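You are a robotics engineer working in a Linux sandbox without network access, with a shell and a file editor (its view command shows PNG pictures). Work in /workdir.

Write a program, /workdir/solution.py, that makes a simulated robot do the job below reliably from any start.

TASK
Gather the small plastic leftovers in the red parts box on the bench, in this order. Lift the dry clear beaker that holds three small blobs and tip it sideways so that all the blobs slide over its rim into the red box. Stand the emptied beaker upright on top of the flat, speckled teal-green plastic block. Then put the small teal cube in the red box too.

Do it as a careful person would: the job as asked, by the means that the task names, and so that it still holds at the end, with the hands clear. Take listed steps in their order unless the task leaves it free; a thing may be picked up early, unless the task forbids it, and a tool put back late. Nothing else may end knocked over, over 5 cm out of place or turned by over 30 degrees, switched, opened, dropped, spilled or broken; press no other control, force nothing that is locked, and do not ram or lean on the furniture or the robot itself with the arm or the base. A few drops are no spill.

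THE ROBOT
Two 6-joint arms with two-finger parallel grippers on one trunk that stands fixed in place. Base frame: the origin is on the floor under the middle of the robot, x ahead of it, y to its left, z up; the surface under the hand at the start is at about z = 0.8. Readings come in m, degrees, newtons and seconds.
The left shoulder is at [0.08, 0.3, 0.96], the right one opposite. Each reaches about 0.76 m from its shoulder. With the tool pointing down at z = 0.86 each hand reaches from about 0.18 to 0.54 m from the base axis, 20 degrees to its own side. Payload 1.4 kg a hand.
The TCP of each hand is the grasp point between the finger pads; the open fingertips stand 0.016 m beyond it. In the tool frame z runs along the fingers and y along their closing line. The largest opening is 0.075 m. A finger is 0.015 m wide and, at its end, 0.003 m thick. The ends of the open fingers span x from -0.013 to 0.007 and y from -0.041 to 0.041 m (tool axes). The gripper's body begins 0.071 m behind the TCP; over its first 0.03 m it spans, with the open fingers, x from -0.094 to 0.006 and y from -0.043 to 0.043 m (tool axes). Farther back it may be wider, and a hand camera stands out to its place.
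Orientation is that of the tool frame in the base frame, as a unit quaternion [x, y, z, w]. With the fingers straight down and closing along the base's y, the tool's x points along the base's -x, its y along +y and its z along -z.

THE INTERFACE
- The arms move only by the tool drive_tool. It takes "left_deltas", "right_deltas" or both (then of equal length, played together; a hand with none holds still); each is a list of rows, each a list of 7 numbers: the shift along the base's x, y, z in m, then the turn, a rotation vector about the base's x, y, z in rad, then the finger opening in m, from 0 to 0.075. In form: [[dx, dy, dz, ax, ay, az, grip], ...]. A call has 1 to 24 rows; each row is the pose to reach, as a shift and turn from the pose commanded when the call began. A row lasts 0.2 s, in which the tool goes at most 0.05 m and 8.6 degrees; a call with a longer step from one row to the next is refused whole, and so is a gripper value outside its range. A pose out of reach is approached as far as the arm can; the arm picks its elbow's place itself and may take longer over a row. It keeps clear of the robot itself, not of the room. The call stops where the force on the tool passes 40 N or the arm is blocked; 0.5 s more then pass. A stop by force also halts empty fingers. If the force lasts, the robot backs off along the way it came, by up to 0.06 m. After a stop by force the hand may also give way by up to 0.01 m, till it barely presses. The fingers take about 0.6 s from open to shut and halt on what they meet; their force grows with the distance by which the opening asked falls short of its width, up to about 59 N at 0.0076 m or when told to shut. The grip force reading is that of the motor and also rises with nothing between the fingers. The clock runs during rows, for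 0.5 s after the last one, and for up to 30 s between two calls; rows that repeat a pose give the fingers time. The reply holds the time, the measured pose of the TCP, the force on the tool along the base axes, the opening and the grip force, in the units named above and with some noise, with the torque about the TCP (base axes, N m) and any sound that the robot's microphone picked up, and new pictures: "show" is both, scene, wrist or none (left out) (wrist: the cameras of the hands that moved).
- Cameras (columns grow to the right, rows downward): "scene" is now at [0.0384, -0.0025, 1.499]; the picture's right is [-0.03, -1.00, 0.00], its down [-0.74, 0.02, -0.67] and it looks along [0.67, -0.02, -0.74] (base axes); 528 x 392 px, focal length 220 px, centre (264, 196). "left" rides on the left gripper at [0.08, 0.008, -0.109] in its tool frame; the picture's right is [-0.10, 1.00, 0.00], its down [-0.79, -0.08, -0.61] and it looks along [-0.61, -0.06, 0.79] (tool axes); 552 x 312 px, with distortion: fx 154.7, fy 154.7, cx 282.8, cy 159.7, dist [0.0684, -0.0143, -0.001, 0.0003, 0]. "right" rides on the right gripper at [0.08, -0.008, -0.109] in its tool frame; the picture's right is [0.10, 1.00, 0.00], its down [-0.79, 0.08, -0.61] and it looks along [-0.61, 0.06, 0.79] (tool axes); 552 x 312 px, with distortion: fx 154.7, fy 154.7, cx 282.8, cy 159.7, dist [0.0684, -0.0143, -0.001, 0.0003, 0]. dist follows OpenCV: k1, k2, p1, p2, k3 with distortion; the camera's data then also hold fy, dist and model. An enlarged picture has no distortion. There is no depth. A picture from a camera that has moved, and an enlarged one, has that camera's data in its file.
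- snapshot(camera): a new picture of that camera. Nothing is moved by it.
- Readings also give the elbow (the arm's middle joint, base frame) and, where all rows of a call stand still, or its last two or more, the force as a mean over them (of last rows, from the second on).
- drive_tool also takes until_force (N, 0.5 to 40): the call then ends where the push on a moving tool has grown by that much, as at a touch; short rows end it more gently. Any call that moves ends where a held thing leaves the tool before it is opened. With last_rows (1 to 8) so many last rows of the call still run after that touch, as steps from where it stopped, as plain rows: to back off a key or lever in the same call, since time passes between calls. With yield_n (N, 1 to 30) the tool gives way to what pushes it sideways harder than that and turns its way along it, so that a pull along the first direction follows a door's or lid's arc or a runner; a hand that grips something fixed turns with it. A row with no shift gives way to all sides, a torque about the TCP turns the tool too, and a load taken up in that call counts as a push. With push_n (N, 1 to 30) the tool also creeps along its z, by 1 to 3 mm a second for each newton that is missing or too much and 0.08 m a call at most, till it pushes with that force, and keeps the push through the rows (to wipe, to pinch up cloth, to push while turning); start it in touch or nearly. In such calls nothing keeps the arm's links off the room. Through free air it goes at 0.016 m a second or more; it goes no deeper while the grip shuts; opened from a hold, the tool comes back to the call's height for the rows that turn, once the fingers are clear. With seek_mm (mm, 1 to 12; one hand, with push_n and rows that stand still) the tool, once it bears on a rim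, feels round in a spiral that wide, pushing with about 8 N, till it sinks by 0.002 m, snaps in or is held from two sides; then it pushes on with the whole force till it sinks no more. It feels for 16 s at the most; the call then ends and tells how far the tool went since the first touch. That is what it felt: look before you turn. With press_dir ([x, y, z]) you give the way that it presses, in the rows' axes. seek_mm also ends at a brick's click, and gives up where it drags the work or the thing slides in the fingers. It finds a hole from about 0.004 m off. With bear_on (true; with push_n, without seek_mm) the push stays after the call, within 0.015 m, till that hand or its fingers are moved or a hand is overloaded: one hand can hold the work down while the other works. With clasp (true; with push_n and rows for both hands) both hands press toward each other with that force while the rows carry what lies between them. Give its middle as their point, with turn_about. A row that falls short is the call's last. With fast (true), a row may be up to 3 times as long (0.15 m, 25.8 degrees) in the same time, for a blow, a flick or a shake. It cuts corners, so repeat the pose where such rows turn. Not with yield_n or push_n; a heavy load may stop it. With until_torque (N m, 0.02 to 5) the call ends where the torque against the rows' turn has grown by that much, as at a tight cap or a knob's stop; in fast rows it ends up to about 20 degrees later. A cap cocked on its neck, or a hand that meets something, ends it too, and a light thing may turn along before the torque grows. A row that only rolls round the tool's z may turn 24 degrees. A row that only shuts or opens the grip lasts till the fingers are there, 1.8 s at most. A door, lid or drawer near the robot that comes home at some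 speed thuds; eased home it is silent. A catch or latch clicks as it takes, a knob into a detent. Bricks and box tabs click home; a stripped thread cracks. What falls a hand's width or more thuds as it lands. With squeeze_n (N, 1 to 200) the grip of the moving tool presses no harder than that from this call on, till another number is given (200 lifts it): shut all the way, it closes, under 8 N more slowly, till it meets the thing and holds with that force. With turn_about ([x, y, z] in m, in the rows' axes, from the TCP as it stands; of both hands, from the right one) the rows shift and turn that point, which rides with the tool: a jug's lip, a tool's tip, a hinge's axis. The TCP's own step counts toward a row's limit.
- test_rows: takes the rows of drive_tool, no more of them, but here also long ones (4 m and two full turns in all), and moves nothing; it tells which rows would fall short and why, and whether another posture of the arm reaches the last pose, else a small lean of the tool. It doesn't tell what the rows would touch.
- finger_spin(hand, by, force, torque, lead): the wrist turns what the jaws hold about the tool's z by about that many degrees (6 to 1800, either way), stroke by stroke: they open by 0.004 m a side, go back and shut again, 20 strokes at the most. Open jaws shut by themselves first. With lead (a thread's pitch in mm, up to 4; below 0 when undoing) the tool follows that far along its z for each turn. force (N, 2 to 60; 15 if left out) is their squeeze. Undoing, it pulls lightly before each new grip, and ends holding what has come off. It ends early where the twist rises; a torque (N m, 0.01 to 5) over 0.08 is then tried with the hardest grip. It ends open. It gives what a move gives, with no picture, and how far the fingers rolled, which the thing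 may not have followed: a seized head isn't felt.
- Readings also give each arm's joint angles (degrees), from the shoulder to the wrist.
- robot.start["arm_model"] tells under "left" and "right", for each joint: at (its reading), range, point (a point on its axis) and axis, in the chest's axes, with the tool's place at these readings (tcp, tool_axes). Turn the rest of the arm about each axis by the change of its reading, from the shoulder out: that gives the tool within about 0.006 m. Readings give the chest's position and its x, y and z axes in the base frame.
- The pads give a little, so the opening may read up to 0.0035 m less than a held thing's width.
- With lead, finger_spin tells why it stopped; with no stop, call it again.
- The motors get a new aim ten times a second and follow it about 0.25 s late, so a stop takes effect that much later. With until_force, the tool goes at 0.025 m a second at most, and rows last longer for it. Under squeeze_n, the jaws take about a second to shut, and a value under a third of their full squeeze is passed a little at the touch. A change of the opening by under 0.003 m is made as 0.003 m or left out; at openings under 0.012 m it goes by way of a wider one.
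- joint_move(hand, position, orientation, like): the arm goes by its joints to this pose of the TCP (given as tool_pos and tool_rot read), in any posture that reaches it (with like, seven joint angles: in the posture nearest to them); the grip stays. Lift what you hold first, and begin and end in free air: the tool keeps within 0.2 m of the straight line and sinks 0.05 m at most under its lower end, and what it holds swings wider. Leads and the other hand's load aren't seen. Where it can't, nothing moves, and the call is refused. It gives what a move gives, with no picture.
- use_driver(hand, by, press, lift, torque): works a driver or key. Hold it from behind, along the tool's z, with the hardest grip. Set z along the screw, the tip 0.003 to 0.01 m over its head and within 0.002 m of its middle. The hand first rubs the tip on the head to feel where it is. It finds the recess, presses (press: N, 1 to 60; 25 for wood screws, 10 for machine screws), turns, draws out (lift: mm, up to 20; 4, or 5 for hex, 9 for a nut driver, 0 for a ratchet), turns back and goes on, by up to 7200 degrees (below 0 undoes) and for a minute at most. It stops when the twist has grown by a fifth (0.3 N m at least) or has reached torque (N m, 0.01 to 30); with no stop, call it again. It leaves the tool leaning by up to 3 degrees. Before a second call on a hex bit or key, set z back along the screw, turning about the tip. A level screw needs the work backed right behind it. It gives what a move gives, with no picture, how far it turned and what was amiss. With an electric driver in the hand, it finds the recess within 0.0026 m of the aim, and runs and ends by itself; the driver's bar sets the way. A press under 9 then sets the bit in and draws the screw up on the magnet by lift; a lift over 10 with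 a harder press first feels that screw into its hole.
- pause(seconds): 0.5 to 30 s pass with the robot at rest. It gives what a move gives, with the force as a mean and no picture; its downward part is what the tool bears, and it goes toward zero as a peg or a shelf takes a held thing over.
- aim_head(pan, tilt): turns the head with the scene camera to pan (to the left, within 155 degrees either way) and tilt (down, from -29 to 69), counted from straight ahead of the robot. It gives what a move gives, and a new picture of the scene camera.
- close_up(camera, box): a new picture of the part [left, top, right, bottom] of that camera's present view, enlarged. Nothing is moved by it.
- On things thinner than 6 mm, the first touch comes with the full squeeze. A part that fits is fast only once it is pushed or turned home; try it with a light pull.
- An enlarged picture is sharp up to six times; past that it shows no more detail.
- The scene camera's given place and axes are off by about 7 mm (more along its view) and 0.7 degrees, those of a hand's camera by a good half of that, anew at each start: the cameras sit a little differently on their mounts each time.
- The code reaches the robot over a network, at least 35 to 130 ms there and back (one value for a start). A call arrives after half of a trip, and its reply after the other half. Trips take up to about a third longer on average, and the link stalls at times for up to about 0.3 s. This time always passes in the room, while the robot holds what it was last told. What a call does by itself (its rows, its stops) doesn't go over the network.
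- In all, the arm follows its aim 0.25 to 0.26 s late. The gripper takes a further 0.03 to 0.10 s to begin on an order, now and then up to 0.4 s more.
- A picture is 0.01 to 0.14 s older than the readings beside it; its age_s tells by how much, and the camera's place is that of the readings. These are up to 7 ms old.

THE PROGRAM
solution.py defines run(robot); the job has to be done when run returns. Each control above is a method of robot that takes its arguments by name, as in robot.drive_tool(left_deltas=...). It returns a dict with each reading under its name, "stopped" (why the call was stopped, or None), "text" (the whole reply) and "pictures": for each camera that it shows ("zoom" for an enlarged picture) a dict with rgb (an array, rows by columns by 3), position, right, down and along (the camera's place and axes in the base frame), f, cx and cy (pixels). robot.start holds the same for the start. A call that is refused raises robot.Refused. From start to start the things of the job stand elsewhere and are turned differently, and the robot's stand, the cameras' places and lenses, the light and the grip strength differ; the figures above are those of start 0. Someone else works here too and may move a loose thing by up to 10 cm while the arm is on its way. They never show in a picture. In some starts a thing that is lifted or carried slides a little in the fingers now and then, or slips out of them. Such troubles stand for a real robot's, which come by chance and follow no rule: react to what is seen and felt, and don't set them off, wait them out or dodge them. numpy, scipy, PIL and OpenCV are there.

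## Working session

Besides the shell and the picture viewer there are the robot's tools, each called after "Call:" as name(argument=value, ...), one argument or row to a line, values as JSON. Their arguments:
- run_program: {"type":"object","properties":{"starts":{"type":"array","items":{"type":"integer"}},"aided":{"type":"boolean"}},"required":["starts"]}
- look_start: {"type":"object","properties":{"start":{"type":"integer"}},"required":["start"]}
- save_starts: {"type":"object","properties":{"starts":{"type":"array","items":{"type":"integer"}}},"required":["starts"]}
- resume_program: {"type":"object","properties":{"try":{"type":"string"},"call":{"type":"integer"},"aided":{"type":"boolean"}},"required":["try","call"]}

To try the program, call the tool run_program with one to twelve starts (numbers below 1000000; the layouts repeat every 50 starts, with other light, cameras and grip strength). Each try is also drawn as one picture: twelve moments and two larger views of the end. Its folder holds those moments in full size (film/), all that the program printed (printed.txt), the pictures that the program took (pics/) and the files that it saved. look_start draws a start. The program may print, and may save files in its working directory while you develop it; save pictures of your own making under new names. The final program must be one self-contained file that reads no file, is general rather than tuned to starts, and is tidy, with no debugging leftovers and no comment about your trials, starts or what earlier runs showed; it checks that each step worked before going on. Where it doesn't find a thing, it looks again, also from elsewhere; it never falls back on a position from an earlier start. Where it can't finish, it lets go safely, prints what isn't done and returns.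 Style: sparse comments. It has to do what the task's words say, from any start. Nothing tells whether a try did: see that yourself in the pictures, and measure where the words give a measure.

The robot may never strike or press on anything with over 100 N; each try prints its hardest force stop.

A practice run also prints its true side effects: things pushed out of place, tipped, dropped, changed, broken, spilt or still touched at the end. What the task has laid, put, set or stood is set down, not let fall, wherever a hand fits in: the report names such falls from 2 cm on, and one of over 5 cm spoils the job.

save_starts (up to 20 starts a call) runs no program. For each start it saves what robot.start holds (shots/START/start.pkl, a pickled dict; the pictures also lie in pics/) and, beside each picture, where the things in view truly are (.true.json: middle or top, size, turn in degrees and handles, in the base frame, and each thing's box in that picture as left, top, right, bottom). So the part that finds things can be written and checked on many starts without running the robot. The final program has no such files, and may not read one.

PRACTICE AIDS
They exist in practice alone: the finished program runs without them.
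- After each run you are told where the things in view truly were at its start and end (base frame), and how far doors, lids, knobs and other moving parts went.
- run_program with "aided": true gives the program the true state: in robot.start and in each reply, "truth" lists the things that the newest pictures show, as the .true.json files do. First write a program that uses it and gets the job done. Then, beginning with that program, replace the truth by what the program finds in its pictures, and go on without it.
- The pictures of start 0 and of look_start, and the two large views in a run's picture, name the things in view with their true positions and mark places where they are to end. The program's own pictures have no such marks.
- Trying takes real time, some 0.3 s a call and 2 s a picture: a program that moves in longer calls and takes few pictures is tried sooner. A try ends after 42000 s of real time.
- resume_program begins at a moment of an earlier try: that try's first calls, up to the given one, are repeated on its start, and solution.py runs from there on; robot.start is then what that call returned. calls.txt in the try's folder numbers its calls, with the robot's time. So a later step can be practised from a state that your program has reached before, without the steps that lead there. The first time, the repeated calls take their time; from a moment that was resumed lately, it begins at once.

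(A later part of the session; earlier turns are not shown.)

```bash
cd /workdir && ls -la . dev && cat dev/kin.py dev/cam.py dev/fit.py
```

```text
.:
total 264
drwxr-xr-x  8 agent agent   4096 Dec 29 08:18 .
drwxr-xr-x 22 root  root    4096 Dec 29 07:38 ..
-rw-r--r--  1 agent agent 191384 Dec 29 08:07 cal.pkl
drwxr-xr-x  2 agent agent   4096 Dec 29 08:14 dev
-rw-r--r--  1 agent agent   4346 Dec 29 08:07 gt.py
-rw-r--r--  1 agent agent    819 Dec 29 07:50 mont.py
drwxr-xr-x  2 agent agent   4096 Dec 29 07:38 pics
drwxr-xr-x 10 agent agent   4096 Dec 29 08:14 runs
drwxr-xr-x 42 agent agent   4096 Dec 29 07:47 shots
-rw-r--r--  1 agent agent   6076 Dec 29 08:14 solution.py
drwxr-xr-x  3 agent agent   4096 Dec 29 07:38 start0
-rw-r--r--  1 agent agent   1324 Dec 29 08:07 t1.py
-rw-r--r--  1 agent agent   1564 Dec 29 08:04 t2.py
-rw-r--r--  1 agent agent   2271 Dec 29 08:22 t3.py
-rw-r--r--  1 agent agent    637 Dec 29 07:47 tbl.py
drwxr-xr-x  2 agent agent   4096 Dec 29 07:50 v
-rw-r--r--  1 agent agent   1185 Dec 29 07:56 viz.py

dev:
total 36
drwxr-xr-x 2 agent agent 4096 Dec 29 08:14 .
drwxr-xr-x 8 agent agent 4096 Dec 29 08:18 ..
-rw-r--r-- 1 agent agent  542 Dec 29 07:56 cam.py
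-rw-r--r-- 1 agent agent  986 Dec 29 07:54 e1.py
-rw-r--r-- 1 agent agent 1645 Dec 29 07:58 e2.py
-rw-r--r-- 1 agent agent  515 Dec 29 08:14 e3.py
-rw-r--r-- 1 agent agent 3044 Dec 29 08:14 exp_lib.py
-rw-r--r-- 1 agent agent 3116 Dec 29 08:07 fit.py
-rw-r--r-- 1 agent agent 2517 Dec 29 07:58 kin.py
import numpy as np
from scipy.spatial.transform import Rotation

UP = np.array([0.0, 0.0, 1.0])
SIDE = {"left": 1.0, "right": -1.0}
UPPER, FORE, FORE_BEND, WRIST = 0.264, 0.2522, np.radians(13.76), 0.074
WRIST_TO_TCP = np.array([0.0441, 0.0, 0.1664])
JOINT_LO = np.array([-148.0, -88.0, 13.76, -88.0, 2.0, -118.0])
JOINT_HI = np.array([173.0, 118.0, 175.0, 88.0, 178.0, 118.0])


def rot(axis, deg):
    return Rotation.from_rotvec(np.radians(deg) * np.asarray(axis, float)).as_matrix()


def tool_frame(yaw, pitch, roll=0.0):
    """Fingers point toward azimuth yaw and pitch degrees under the horizon."""
    a = np.stack(np.broadcast_arrays(yaw, 90.0 + np.asarray(pitch), roll), -1)
    return Rotation.from_euler("ZYZ", a.reshape(-1, 3), degrees=True).as_matrix().reshape(a.shape[:-1] + (3, 3))


def joints(hand, p, R):
    s = SIDE[hand]
    w = p - R @ WRIST_TO_TCP - np.array([0.06, 0.3 * s, 0.96])
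    az = np.arctan2(w[..., 1], w[..., 0])
    out = np.stack([np.cos(az), np.sin(az), 0 * az], -1)
    side = np.cross(UP, out)
    z = R[..., 2]
    pitch = np.arctan2((z * out).sum(-1), z[..., 2]) % (2 * np.pi)
    yaw = np.arcsin(np.clip((z * side).sum(-1), -1, 1))
    x0 = out * np.cos(pitch)[..., None] - UP * np.sin(pitch)[..., None]
    roll = np.arctan2(-(R[..., 1] * x0).sum(-1), (R[..., 0] * x0).sum(-1))
    r = np.hypot(w[..., 0], w[..., 1]) - 0.02 - WRIST * np.sin(pitch)
    h = w[..., 2] - WRIST * np.cos(pitch)
    span = np.hypot(r, h)
    bend = np.arccos(np.clip((span ** 2 - UPPER ** 2 - FORE ** 2) / (2 * UPPER * FORE), -1, 1))
    shoulder = np.arctan2(r, h) - np.arctan2(FORE * np.sin(bend), UPPER + FORE * np.cos(bend))
    elbow = bend + FORE_BEND
    q = np.stack([-s * az, shoulder, elbow, pitch - shoulder - elbow, np.pi / 2 + s * yaw, -s * roll], -1)
    return np.degrees(q), UPPER + FORE - span


def forward(hand, q):
    s = SIDE[hand]
    q = np.radians(q)
    az, pitch = -s * q[..., 0], q[..., 1:4].sum(-1)
    fore = q[..., 1] + q[..., 2] - FORE_BEND
    r = 0.02 + UPPER * np.sin(q[..., 1]) + FORE * np.sin(fore) + WRIST * np.sin(pitch)
    h = UPPER * np.cos(q[..., 1]) + FORE * np.cos(fore) + WRIST * np.cos(pitch)
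    w = np.stack([0.06 + r * np.cos(az), 0.3 * s + r * np.sin(az), 0.96 + h], -1)
    a = np.stack([az, pitch, -s * (q[..., 4] - np.pi / 2)], -1).reshape(-1, 3)
    spin = Rotation.from_rotvec(-s * q[..., 5].reshape(-1, 1) * UP)
    R = (Rotation.from_euler("ZYX", a) * spin).as_matrix().reshape(q.shape[:-1] + (3, 3))
    return w + R @ WRIST_TO_TCP, R


def project(pic, X):
    d = np.asarray(X, float) - pic["position"]
    z = np.maximum(d @ pic["along"], 1e-3)
    x, y = d @ pic["right"] / z, d @ pic["down"] / z
    if "dist" in pic:
        k1, k2, p1, p2, k3 = pic["dist"]
        r2 = np.minimum(x * x + y * y, 5.0)
        g = 1 + r2 * (k1 + r2 * (k2 + r2 * k3))
        x, y = (x * g + 2 * p1 * x * y + p2 * (r2 + 2 * x * x),
                y * g + p1 * (r2 + 2 * y * y) + 2 * p2 * x * y)
    return np.stack([pic["cx"] + pic["f"] * x, pic["cy"] + pic.get("fy", pic["f"]) * y], -1)
import cv2
from scipy.optimize import least_squares
from scipy.ndimage import map_coordinates

BENCH = 0.8


def straighten(pic):
    if "dist" not in pic:
        return pic
    K = np.array([[pic["f"], 0, pic["cx"] - 0.5], [0, pic["fy"], pic["cy"] - 0.5], [0, 0, 1]])
    out = {k: v for k, v in pic.items() if k not in ("dist", "fy")}
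    out["rgb"] = cv2.undistort(pic["rgb"], K, np.asarray(pic["dist"], float))
    return out


def chroma(rgb):
    c = cv2.GaussianBlur(rgb.astype(np.float32), (0, 0), 0.7)
    return c / (c.sum(-1, keepdims=True) + 12.0)


def redness(rgb):
    c = chroma(rgb)
    return (c[..., 0] - c[..., 1]) / 0.45


def tealness(rgb):
    c = chroma(rgb)
    return (np.minimum(c[..., 1], c[..., 2] + 0.03) - c[..., 0] + 0.04) / 0.24


def rounded(sx, sy, r, z):
    a = np.radians(np.arange(0, 91, 22.5))
    q = np.c_[sx / 2 - r + r * np.cos(a), sy / 2 - r + r * np.sin(a)]
    ring = np.concatenate([q, q[::-1] * [-1, 1], -q, q[::-1] * [1, -1]])
    return np.c_[ring, np.full(len(ring), z)]


def cuboid(sx, sy, h):
    return np.array([[x * sx / 2, y * sy / 2, z] for z in (0, h) for x, y in ((1, 1), (-1, 1), (-1, -1), (1, -1))])


def placed(shape, pose):
    return shape @ rot(UP, pose[2]).T + [pose[0], pose[1], BENCH]


def outline(pic, pts, gap):
    """Points on the silhouette of a convex shape, as weights of its corners, with their outward normals."""
    uv = project(pic, pts)
    hull = cv2.convexHull(uv.astype(np.float32), returnPoints=False)[:, 0]
    mid = uv[hull].mean(0)
    W, N = [], []
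    for i, j in zip(hull, np.roll(hull, -1)):
        e = uv[j] - uv[i]
        length = np.hypot(*e)
        if length < 0.5:
            continue
        n = np.array([e[1], -e[0]]) / length
        k = int(np.clip(round(length / gap), 1, 60))
        for t in (np.arange(k) + 0.5) / k:
            w = np.zeros(len(pts))
            w[i], w[j] = 1 - t, t
            W.append(w)
            N.append(n * np.sign(n @ (uv[i] - mid)))
    return np.array(W), np.array(N)


def sample(img, uv):
    at = np.nan_to_num(uv, nan=-9.0).astype(np.float32).reshape(-1, uv.shape[-2], 2) - 0.5
    out = cv2.remap(img, at, None, cv2.INTER_LINEAR, borderMode=cv2.BORDER_CONSTANT, borderValue=(np.nan,) * 4)
    return out.reshape(uv.shape[:-1] + img.shape[2:])


def edges(score, rgb, uv, normal, reach):
    s = np.arange(-reach - 2, reach + 2.01, 0.5)
    v = np.clip(sample(score, uv[:, None] + s[None, :, None] * normal[:, None]), 0, 1)
    g = np.nan_to_num(v[:, :-4] - v[:, 4:])
    k = (g * (1 - 0.4 * (s[2:-2] / (reach + 1)) ** 2)).argmax(1)
    ok = g[np.arange(len(k)), k] > 0.2
    at = s[2:-2][k]
    t = np.arange(-3, 3.01, 0.5)
    for _ in range(2):
        c = sample(rgb, uv[:, None] + (at[:, None] + t)[..., None] * normal[:, None])
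        step = c[:, :2].mean(1) - c[:, -2:].mean(1)
        share = ((c - c[:, None, -2:].mean(2)) * step[:, None]).sum(-1) / ((step ** 2).sum(-1)[:, None] + 1e-6)
        shift = 0.5 * share[:, 1:-1].sum(1) - 2.75
        ok &= np.abs(shift) < 2.5
        at = at + np.where(ok, shift, 0)
    return uv + at[:, None] * normal, ok
```

```bash
cd /workdir && cat gt.py viz.py mont.py dev/exp_lib.py
```

```text
from viz import *
exec(open('dev/fit.py').read())
BP=np.array([0.156,0.206,0.015,0.004,0.15,0.2,0.011,0.130,0.180,0.002])
def boxparts(b=None):
    b=BP if b is None else b
    return [np.r_[rounded(b[0],b[1],b[2],0.06),rounded(b[0],b[1],b[2],0.06-b[3])],np.r_[rounded(b[4],b[5],b[6],0.058),rounded(b[7],b[8],b[9],0)]]
def moved(pic,d):
    R=Rotation.from_rotvec(np.radians(d[:3])).as_matrix(); q=dict(pic)
    for k in ('right','down','along'): q[k]=R@pic[k]
    q['position']=pic['position']+d[3:6]/1000
    return q
def sil(pic,parts,gap):
    out=[]
    hulls=[cv2.convexHull(project(pic,P).astype(np.float32)) for P in parts]
    for i,P in enumerate(parts):
        W,N=outline(pic,P,gap)
        if len(W)==0: out.append((np.zeros((0,len(P))),np.zeros((0,2)))); continue
        uv=project(pic,W@P); ok=np.ones(len(W),bool)
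        for j,H in enumerate(hulls):
            if j!=i: ok&=np.array([cv2.pointPolygonTest(H,(float(u),float(v)),True)<-0.3 for u,v in uv])
        out.append((W[ok],N[ok]))
    return out
def things(T,b=None):
    D={t['name']:t for t in T}; o=[]
    for n,sh,sc in (('red parts box',boxparts(b),0),('printed block',[cuboid(.1,.07,.022)],1),('test cube',[cuboid(.025,.025,.025)],1)):
        t=D[n]; o.append(([placed(s,[*t['centre'][:2],t['yaw']]) for s in sh],sc))
    return o
def matches(q,sc,T,reach,b=None,gap=4):
    M=[]
    for ti,(parts,k) in enumerate(things(T,b)):
        if ((np.concatenate(parts)-q['position'])@q['along']).min()<0.02: continue
        for pi,(W,N) in enumerate(sil(q,parts,gap)):
            if len(W)==0: continue
            u,ok=edges(sc[k],sc[2],project(q,W@parts[pi]),N,reach)
            if ok.any(): M.append((ti,pi,W[ok],u[ok],N[ok]))
    return M
def resid(q,M,th): return np.concatenate([((project(q,W@th[ti][0][pi])-U)*N).sum(1) for ti,pi,W,U,N in M])
def dark(rgb):
    g=np.log(cv2.cvtColor(rgb,cv2.COLOR_RGB2GRAY).astype(np.float32)+8)
    g=cv2.GaussianBlur(g,(0,0),0.6)
    return cv2.morphologyEx(g,cv2.MORPH_BLACKHAT,np.ones((5,5),np.uint8))
def rimmatch(q,dk,T,reach):
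    b=[t for t in T if t['name']=='lab beaker'][0]; a=np.arange(0,360,10.); a=a[np.abs((a-b['yaw'])%360-180)>35]
    X=np.c_[b['centre'][0]+0.0347*np.cos(np.radians(a)),b['centre'][1]+0.0347*np.sin(np.radians(a)),np.full(len(a),0.894)]
    t=np.c_[-np.sin(np.radians(a)),np.cos(np.radians(a)),0*a]*1e-4
    uv=project(q,X); e=project(q,X+t)-uv; N=np.c_[e[:,1],-e[:,0]]/np.linalg.norm(e,axis=1)[:,None]
    s=np.arange(-reach,reach+.01,.25); v=np.nan_to_num(sample(dk,uv[:,None]+s[None,:,None]*N[:,None])); k=v.argmax(1); ok=v.max(1)>0.12
    return X[ok],(uv+s[k][:,None]*N)[ok],N[ok]
def scores(pic):
    r,t=redness(pic['rgb']),tealness(pic['rgb'])
    bad=cv2.dilate((pic['rgb'].sum(-1)==0).astype(np.uint8),np.ones((5,5),np.uint8))>0
    r[bad]=np.nan;t[bad]=np.nan
    c=(pic['rgb'].astype(np.float32)/255)**GAM; c[bad]=np.nan
    return r,t,c
GAM=1.0
def coarse(pic,sc,T):
    best=(-1e9,None); th=things(T); S=[]
    for parts,k in th:
        P=np.concatenate(parts)
        if ((P-pic['position'])@pic['along']).min()<0.02: continue
        W,N=outline(pic,P,6); S.append((W@P,N,k))
    for a in np.arange(-12,12.1,1.):
        for b in np.arange(-9,9.1,1.5):
            for c in (-4,0,4):
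                d=np.r_[a*pic['right']+b*pic['down']+c*pic['along'],0,0,0]; q=moved(pic,d); v=0
                for X,N,k in S:
                    uv=project(q,X); v+=np.nansum(np.clip(sample(sc[k],uv-3*N),0,1)-np.clip(sample(sc[k],uv+3*N),0,1))
                if v>best[0]: best=(v,d)
    return best[1]
def pnp(pic,T,d0=None,sig=(8,8,8,30,30,30)):
    pic=straighten(pic); sc=scores(pic); th=things(T); dk=dark(pic['rgb'])
    d=coarse(pic,sc,T) if d0 is None else np.array(d0,float)
    d=np.r_[d[:6],0]
    for reach in (12,9,6,4,3,2,2):
        q=moved(pic,d); M=matches(q,sc,T,reach); X,U,N=rimmatch(q,dk,T,min(reach,4))
        if reach>4: X,U,N=X[:0],U[:0],N[:0]
        f=lambda d: np.r_[resid(moved(pic,d),M,th)-d[6],((project(moved(pic,d),X)-U)*N).sum(1),0.3*d[:6]/np.array(sig),d[6]]
        r=least_squares(f,d,loss='cauchy',f_scale=max(0.4,reach/6)); d=r.x
    cov=np.linalg.inv(r.jac.T@r.jac)[:6,:6]*0.3**2; bias=d[6]; d=d[:6]
    return dict(pic=moved(pic,d),d=d,n=len(r.fun)-6,res=np.median(np.abs(r.fun[:-6])),sd=np.sqrt(np.diag(cov)),cov=cov,M=M,bias=bias,rim=(X,U,N))
import pickle,sys,cv2,json; sys.path.insert(0,'dev')
import numpy as np
exec(open('dev/kin.py').read()); exec(open('dev/cam.py').read())
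from mont import mont
np.set_printoptions(precision=4,suppress=True,linewidth=200)
def circ(c,r,z,n=48):
    a=np.linspace(0,2*np.pi,n); return np.c_[c[0]+r*np.cos(a),c[1]+r*np.sin(a),np.full(n,z)]
def rect(t,z):
    R=rot(UP,t['yaw']); s=t['size']; c=np.array([[1,1],[1,-1],[-1,-1],[-1,1],[1,1]])*np.array(s[:2])/2
    P=np.concatenate([np.linspace(c[i],c[i+1],12) for i in range(4)])
    return np.c_[P@R[:2,:2].T+t['centre'][:2],np.full(len(P),z)]
def draw(im,p,P,S,col=(0,255,0)):
    for u in project(p,P)*S:
        if np.abs(u).max()<5000: cv2.circle(im,(int(u[0]),int(u[1])),1,col,-1)
def big(p,S): return cv2.resize(np.ascontiguousarray(p['rgb'][:,:,::-1]),None,fx=S,fy=S,interpolation=cv2.INTER_CUBIC)
def overlay(p,T,S):
    im=big(p,S); d={t['name']:t for t in T}
    if 'lab beaker' in d:
        b=d['lab beaker']['centre']; draw(im,p,circ(b,0.035,0.895),S); draw(im,p,circ(b,0.035,0.8),S)
    for n,z in (('red parts box',0.86),('printed block',0.822),('test cube',0.825)):
        if n in d: draw(im,p,rect(d[n],z),S)
    return im
import sys,cv2,numpy as np
def mont(files,out,cols=3,scale=1.0,labels=None):
    ims=[cv2.imread(f) if isinstance(f,str) else f for f in files]
    ims=[cv2.resize(i,None,fx=scale,fy=scale,interpolation=cv2.INTER_CUBIC if scale>1 else cv2.INTER_AREA) for i in ims]
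    h=max(i.shape[0] for i in ims); w=max(i.shape[1] for i in ims)
    rows=(len(ims)+cols-1)//cols
    M=np.zeros((rows*h,cols*w,3),np.uint8)
    for k,i in enumerate(ims):
        r,c=divmod(k,cols); M[r*h:r*h+i.shape[0],c*w:c*w+i.shape[1]]=i
        if labels: cv2.putText(M,str(labels[k]),(c*w+4,r*h+16),cv2.FONT_HERSHEY_SIMPLEX,0.55,(0,255,255),1,cv2.LINE_AA)
    cv2.imwrite(out,M)
if __name__=='__main__':
    out=sys.argv[1]; cols=int(sys.argv[2]); sc=float(sys.argv[3]); f=sys.argv[4:]
    mont(f,out,cols,sc,[x.split('/')[-1][:-4] for x in f])
import pickle,functools
print=functools.partial(print,file=open("log.txt","w",buffering=1))
from scipy.spatial.transform import Slerp
def proj(p,X):
    d=np.asarray(X)-p['position']; z=d@p['along']
    return np.stack([p['cx']+p['f']*(d@p['right'])/z,p['cy']+p['f']*(d@p['down'])/z],-1)
class X:
    def __init__(s,robot):
        s.r=robot; s.last=robot.start; s.log=[]
        s.cmd={h:s.pose(h) for h in SIDE}; s.grip={h:0.075 for h in SIDE}
    def pose(s,h): return np.array(s.last[h+'_tool_pos']),Rotation.from_quat(s.last[h+'_tool_rot']).as_matrix()
    def truth(s,n): return [t for t in s.r.start['truth'] if t['name']==n][0]
    def move(s,h,p,R,grip=None,step=0.035,turn=7,hold=1,**kw):
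        p=np.array(p,float); p0,R0=s.cmd[h]
        if grip is not None: s.grip[h]=grip
        rv=Rotation.from_matrix(R@R0.T).as_rotvec()
        n=int(max(1,np.ceil(np.linalg.norm(p-p0)/step),np.ceil(np.degrees(np.linalg.norm(rv))/turn)))
        ts=list(np.arange(1,n+1)/n)+[1]*hold; t0=0
        while ts:
            c,ts=ts[:24],ts[24:]
            rows=[[*((p-p0)*(t-t0)),*(rv*(t-t0)),s.grip[h]] for t in c]; t0=c[-1]
            s.last=s.r.drive_tool(**{h+'_deltas':rows},**kw)
            if s.last['stopped']: print('STOP',s.last['stopped']); break
        s.cmd[h]=(p,R)
        pm,Rm=s.pose(h)
        print(h,'cmd',np.round(p,4),'err mm',np.round((pm-p)*1000,1),'deg',np.round(np.degrees(Rotation.from_matrix(Rm@R.T).as_rotvec()),1),'F',s.last[h+'_wrist_force'],'q',s.last[h+'_joint angles'],'gap',s.last[h+'_finger_gap'],s.last[h+'_grasp_force'])
        return s.last
    def keep(s,tag,r,key):
        s.log.append(dict(tag=tag,pic=r['pictures'][key],read={k:v for k,v in s.last.items() if k not in('pictures','text')},truth=r.get('truth')))
    def snap(s,tag,cam):
        s.keep(tag,s.r.snapshot(camera=cam),cam)
    def zoom(s,tag,cam,box):
        s.keep(tag,s.r.close_up(camera=cam,box=[float(b) for b in box]),'zoom')
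    def zoom_at(s,tag,P,w=44):
        u,v=proj(s.r.start['pictures']['scene'],P); s.zoom(tag,'scene',[u-w,v-w*.75,u+w,v+w*.75])
    def save(s): pickle.dump(s.log,open('log.pkl','wb'))
    def jmove(s,h,q1,hold=1,dq=99,**kw):
        q0,_=joints(h,*s.cmd[h]); n=int(np.ceil(np.abs(q1-q0).max()/dq))
        while True:
            P,R=forward(h,np.linspace(q0,q1,n+1))
            if np.linalg.norm(np.diff(P,axis=0),axis=1).max()<0.04 and np.degrees(Rotation.from_matrix(R[1:]@R[:-1].transpose(0,2,1)).magnitude()).max()<7.5: break
            n+=1
        idx=list(range(1,n+1))+[n]*hold; b=0
        while idx:
            c,idx=idx[:24],idx[24:]
            rows=[[*(P[i]-P[b]),*Rotation.from_matrix(R[i]@R[b].T).as_rotvec(),s.grip[h]] for i in c]; b=c[-1]
            s.last=s.r.drive_tool(**{h+'_deltas':rows},**kw)
            if s.last['stopped']: print('STOP',s.last['stopped']); break
        s.cmd[h]=(P[-1],R[-1]); pm,Rm=s.pose(h)
        print(h,'err mm',np.round((pm-P[-1])*1000,1),'dq',np.round(np.delete(s.last[h+'_joint angles'],2)-q1,1),'q',np.round(q1),'F',s.last[h+'_wrist_force'])
```

```bash
cd /workdir && cat t2.py t3.py; cat shots/0/pics/000_scene.true.json | head -c 3000
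```

```text
from gt import *
O=pickle.load(open('cal.pkl','rb'))
np.set_printoptions(precision=2,suppress=True,linewidth=200,sign=' ')
def grav(h,q):
    r=np.radians(q); fore=r[1]+r[2]-FORE_BEND; pit=r[1:4].sum()
    P,R=forward(h,q)
    t4=0.6*(np.sin(pit)*(0.074+0.06*np.sin(r[4]))); t3=t4+np.sin(fore)*0.2522*1.3; t2=t3+np.sin(r[1])*0.264*2.6
    return np.array([0,t2,t3,t4,0,0])*9.81
def model(o,x,terms):
    q,_=joints(o['h'],o['tcp'],o['R']); dq=x[:6].copy(); k=12
    if 'g' in terms: dq[1:4]+=x[k:k+3]*grav(o['h'],q)[1:4]; k+=3
    if 's' in terms: dq+=x[k:k+6]*(q-[25,0,100,40,90,0])/57; k+=6
    P,R=forward(o['h'],q+dq); c=o['cam']
    cp=o['R'].T@(c['position']-o['tcp'])+x[9:12]/1000
    Rd=R@Rotation.from_rotvec(np.radians(x[6:9])).as_matrix()@o['R'].T
    return np.r_[np.degrees(Rotation.from_matrix(Rd).as_rotvec()),(P+R@cp-c['position'])*1000]
for s in (2,8,21):
  for h in SIDE:
    S=[o for o in O if o['s']==s and o['h']==h]
    if h=='left': print('mount sd',np.std([o['R'].T@(o['cam']['position']-o['tcp']) for o in S],0)*1000)
    for terms in (['','g','gs'] if h=='left' else ['']):
        sig=np.r_[[4]*6,[.4]*3,[3]*3,[0.5]*3*('g' in terms),[2]*6*('s' in terms)]
        def f(x): return np.r_[np.concatenate([np.linalg.solve(np.linalg.cholesky(o['cov']*4+np.diag([.01]*3+[.3]*3)),model(o,x,terms)-o['d']) for o in S]),x/sig]
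        r=least_squares(f,np.zeros(len(sig)),loss='cauchy',f_scale=1.5)
        E=np.array([model(o,r.x,terms)-o['d'] for o in S])
        print(s,h,terms,'cost',round(r.cost),'med',np.median(np.abs(E),0),'\n    ',r.x)
from gt import *
from scipy.sparse import lil_matrix
V0=np.array([[-.047,.043,-.030],[-.012,.038,.016],[.005,.0385,.016],[.005,.041,.016],[.005,.047,-.020],[.005,.068,-.056]])
SEG=[(0,1,10),(1,2,2),(3,4,5),(4,5,8)]
W=np.concatenate([np.outer(1-t,np.eye(6)[i])+np.outer(t,np.eye(6)[j]) for i,j,n in SEG for t in [(np.arange(n)+.7)/(n+.4)]])
TG=np.concatenate([np.tile(np.eye(6)[j]-np.eye(6)[i],(n,1)) for i,j,n in SEG])
pics=[]
for s in range(40):
    st=pickle.load(open(f'shots/{s}/start.pkl','rb'))
    for h in SIDE:
        R=Rotation.from_quat(st[h+'_tool_rot']).as_matrix(); p=dict(st['pictures'][h]); p['position']=R.T@(p['position']-st[h+'_tool_pos'])
        for k in ('right','down','along'): p[k]=R.T@p[k]
        p=straighten(p); c=p['rgb'].astype(np.float32)/255; g=cv2.GaussianBlur(c.max(-1),(0,0),.7)
        pics.append((p,np.clip(1.4-2.2*g,0,1),c,h))
def pts(V): return np.r_[W@V,W@(V*[1,-1,1])]
def match(q,sc,c,V,reach):
    X=pts(V); T=np.r_[TG@V,TG@(V*[1,-1,1])]; uv=project(q,X); e=project(q,X+1e-3*T)-uv
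    N=np.c_[e[:,1],-e[:,0]]/np.linalg.norm(e,axis=1)[:,None]; N[:len(W)]*=-1
    if N[0,0]*(uv[0,0]-uv[len(W),0])>0: N=-N
    U,ok=edges(sc,c,uv,N,reach); return U,N,ok
free=[(0,1),(1,1),(2,1),(3,1),(4,1),(4,2),(5,1)]
def mk(x):
    V=V0.copy()
    for k,(i,j) in enumerate(free): V[i,j]+=x[k]/1000
    return V
D=np.zeros((len(pics),6)); x=np.zeros(len(free)); sig=np.array([.35]*3+[3]*3)
for reach in (8,6,4,3,2,2):
    V=mk(x); M=[match(moved(p,d),sc,c,V,reach) for (p,sc,c,h),d in zip(pics,D)]
    n=2*len(W)+6; S=lil_matrix((n*len(pics),len(x)+D.size))
    for i in range(len(pics)): S[i*n:i*n+n,:len(x)]=1; S[i*n:i*n+n,len(x)+6*i:len(x)+6*i+6]=1
    def f(z):
        X=pts(mk(z)); return np.concatenate([np.r_[np.nan_to_num(((project(moved(p[0],d),X)-U)*N).sum(1))*ok/0.5,0.6*d/sig] for p,d,(U,N,ok) in zip(pics,z[len(free):].reshape(-1,6),M)])
    r=least_squares(f,np.r_[x,D.ravel()],jac_sparsity=S,loss='soft_l1',max_nfev=15); x=r.x[:len(free)]; D=r.x[len(free):].reshape(-1,6)
print(mk(x)); F=r.fun.reshape(len(pics),-1)[:,:-6]*.5; ok=np.array([m[2] for m in M])
print(np.round([np.median(F[ok[:,k],k]) for k in range(F.shape[1])],2)); print(ok.mean(), np.median(np.abs(F[ok])))
for h in (0,1): print(D[h::2].mean(0),D[h::2].std(0))
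{"time_s": 0.0, "things": [{"name": "lab beaker", "centre": [0.48, 0.078, 0.847], "size": [0.075, 0.071, 0.095], "yaw": 28.0, "tilt": 0, "foot_top_z": [0.8, 0.895], "box": [226, 216, 249, 247]}, {"name": "red parts box", "centre": [0.564, -0.099, 0.83], "size": [0.15, 0.2, 0.06], "yaw": 88.0, "tilt": 0, "foot_top_z": [0.8, 0.86], "box": [265, 190, 310, 239]}, {"name": "printed block", "centre": [0.425, 0.205, 0.811], "size": [0.1, 0.07, 0.022], "yaw": -90.0, "tilt": 0, "foot_top_z": [0.8, 0.822], "box": [185, 242, 218, 265]}, {"name": "test cube", "centre": [0.409, -0.16, 0.812], "size": [0.025, 0.025, 0.025], "yaw": 172.0, "tilt": 0, "foot_top_z": [0.8, 0.825], "box": [304, 247, 312, 258]}, {"name": "laptop lid", "centre": [0.454, -0.436, 0.813], "handles": [[0.345, -0.436, 0.813]], "moves": "turns", "axis": [0.0, 1.0, 0.0], "pivot": [0.562, -0.436, 0.812], "now": -0.0, "shut_open": [0.0, 125.0], "box": [332, 212, 424, 269]}, {"name": "laptop", "centre": [0.454, -0.436, 0.805], "size": [0.31, 0.218, 0.01], "yaw": -90.0, "tilt": 0, "foot_top_z": [0.8, 0.81], "box": [332, 218, 424, 270]}, {"name": "sponge", "centre": [0.56, 0.18, 0.816], "corners": [[0.605, 0.15, 0.829], [0.605, 0.21, 0.803], [0.515, 0.21, 0.803], [0.515, 0.15, 0.803]], "top_z": 0.832, "box": [203, 208, 223, 233]}, {"name": "printed bracket", "centre": [0.503, -0.117, 0.821], "size": [0.044, 0.028, 0.036], "yaw": 138.0, "tilt": 0, "foot_top_z": [0.803, 0.839], "box": [287, 221, 299, 231]}, {"name": "used print sheet", "centre": [0.618, 0.375, 0.801], "size": [0.245, 0.234, 0.002], "yaw": -90.0, "tilt": 0, "foot_top_z": [0.8, 0.802], "box": [129, 191, 202, 237]}, {"name": "cable comb", "centre": [0.565, -0.079, 0.811], "size": [0.06, 0.018, 0.016], "yaw": 113.0, "tilt": 0, "foot_top_z": [0.803, 0.819], "box":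 [272, 213, 288, 223]}, {"name": "printed bracket", "centre": [0.623, -0.121, 0.821], "size": [0.044, 0.028, 0.036], "yaw": 88.0, "tilt": 0, "foot_top_z": [0.803, 0.839], "box": [284, 199, 296, 210]}, {"name": "printed pot", "centre": [0.655, 0.54, 0.822], "size": [0.054, 0.054, 0.045], "yaw": -90.0, "tilt": 0, "foot_top_z": [0.8, 0.845]}, {"name": "glue stick", "centre": [0.76, 0.2, 0.848], "size": [0.025, 0.024, 0.097], "yaw": -90.0, "tilt": 0, "foot_top_z": [0.8, 0.897], "box": [208, 169, 218, 189]}, {"name": "beaker of water", "centre": [0.8, 0.285, 0.847], "size": [0.075, 0.071, 0.095], "yaw": -90.0, "tilt": 0, "foot_top_z": [0.8, 0.895], "box": [184, 161, 205, 187]}]}
```

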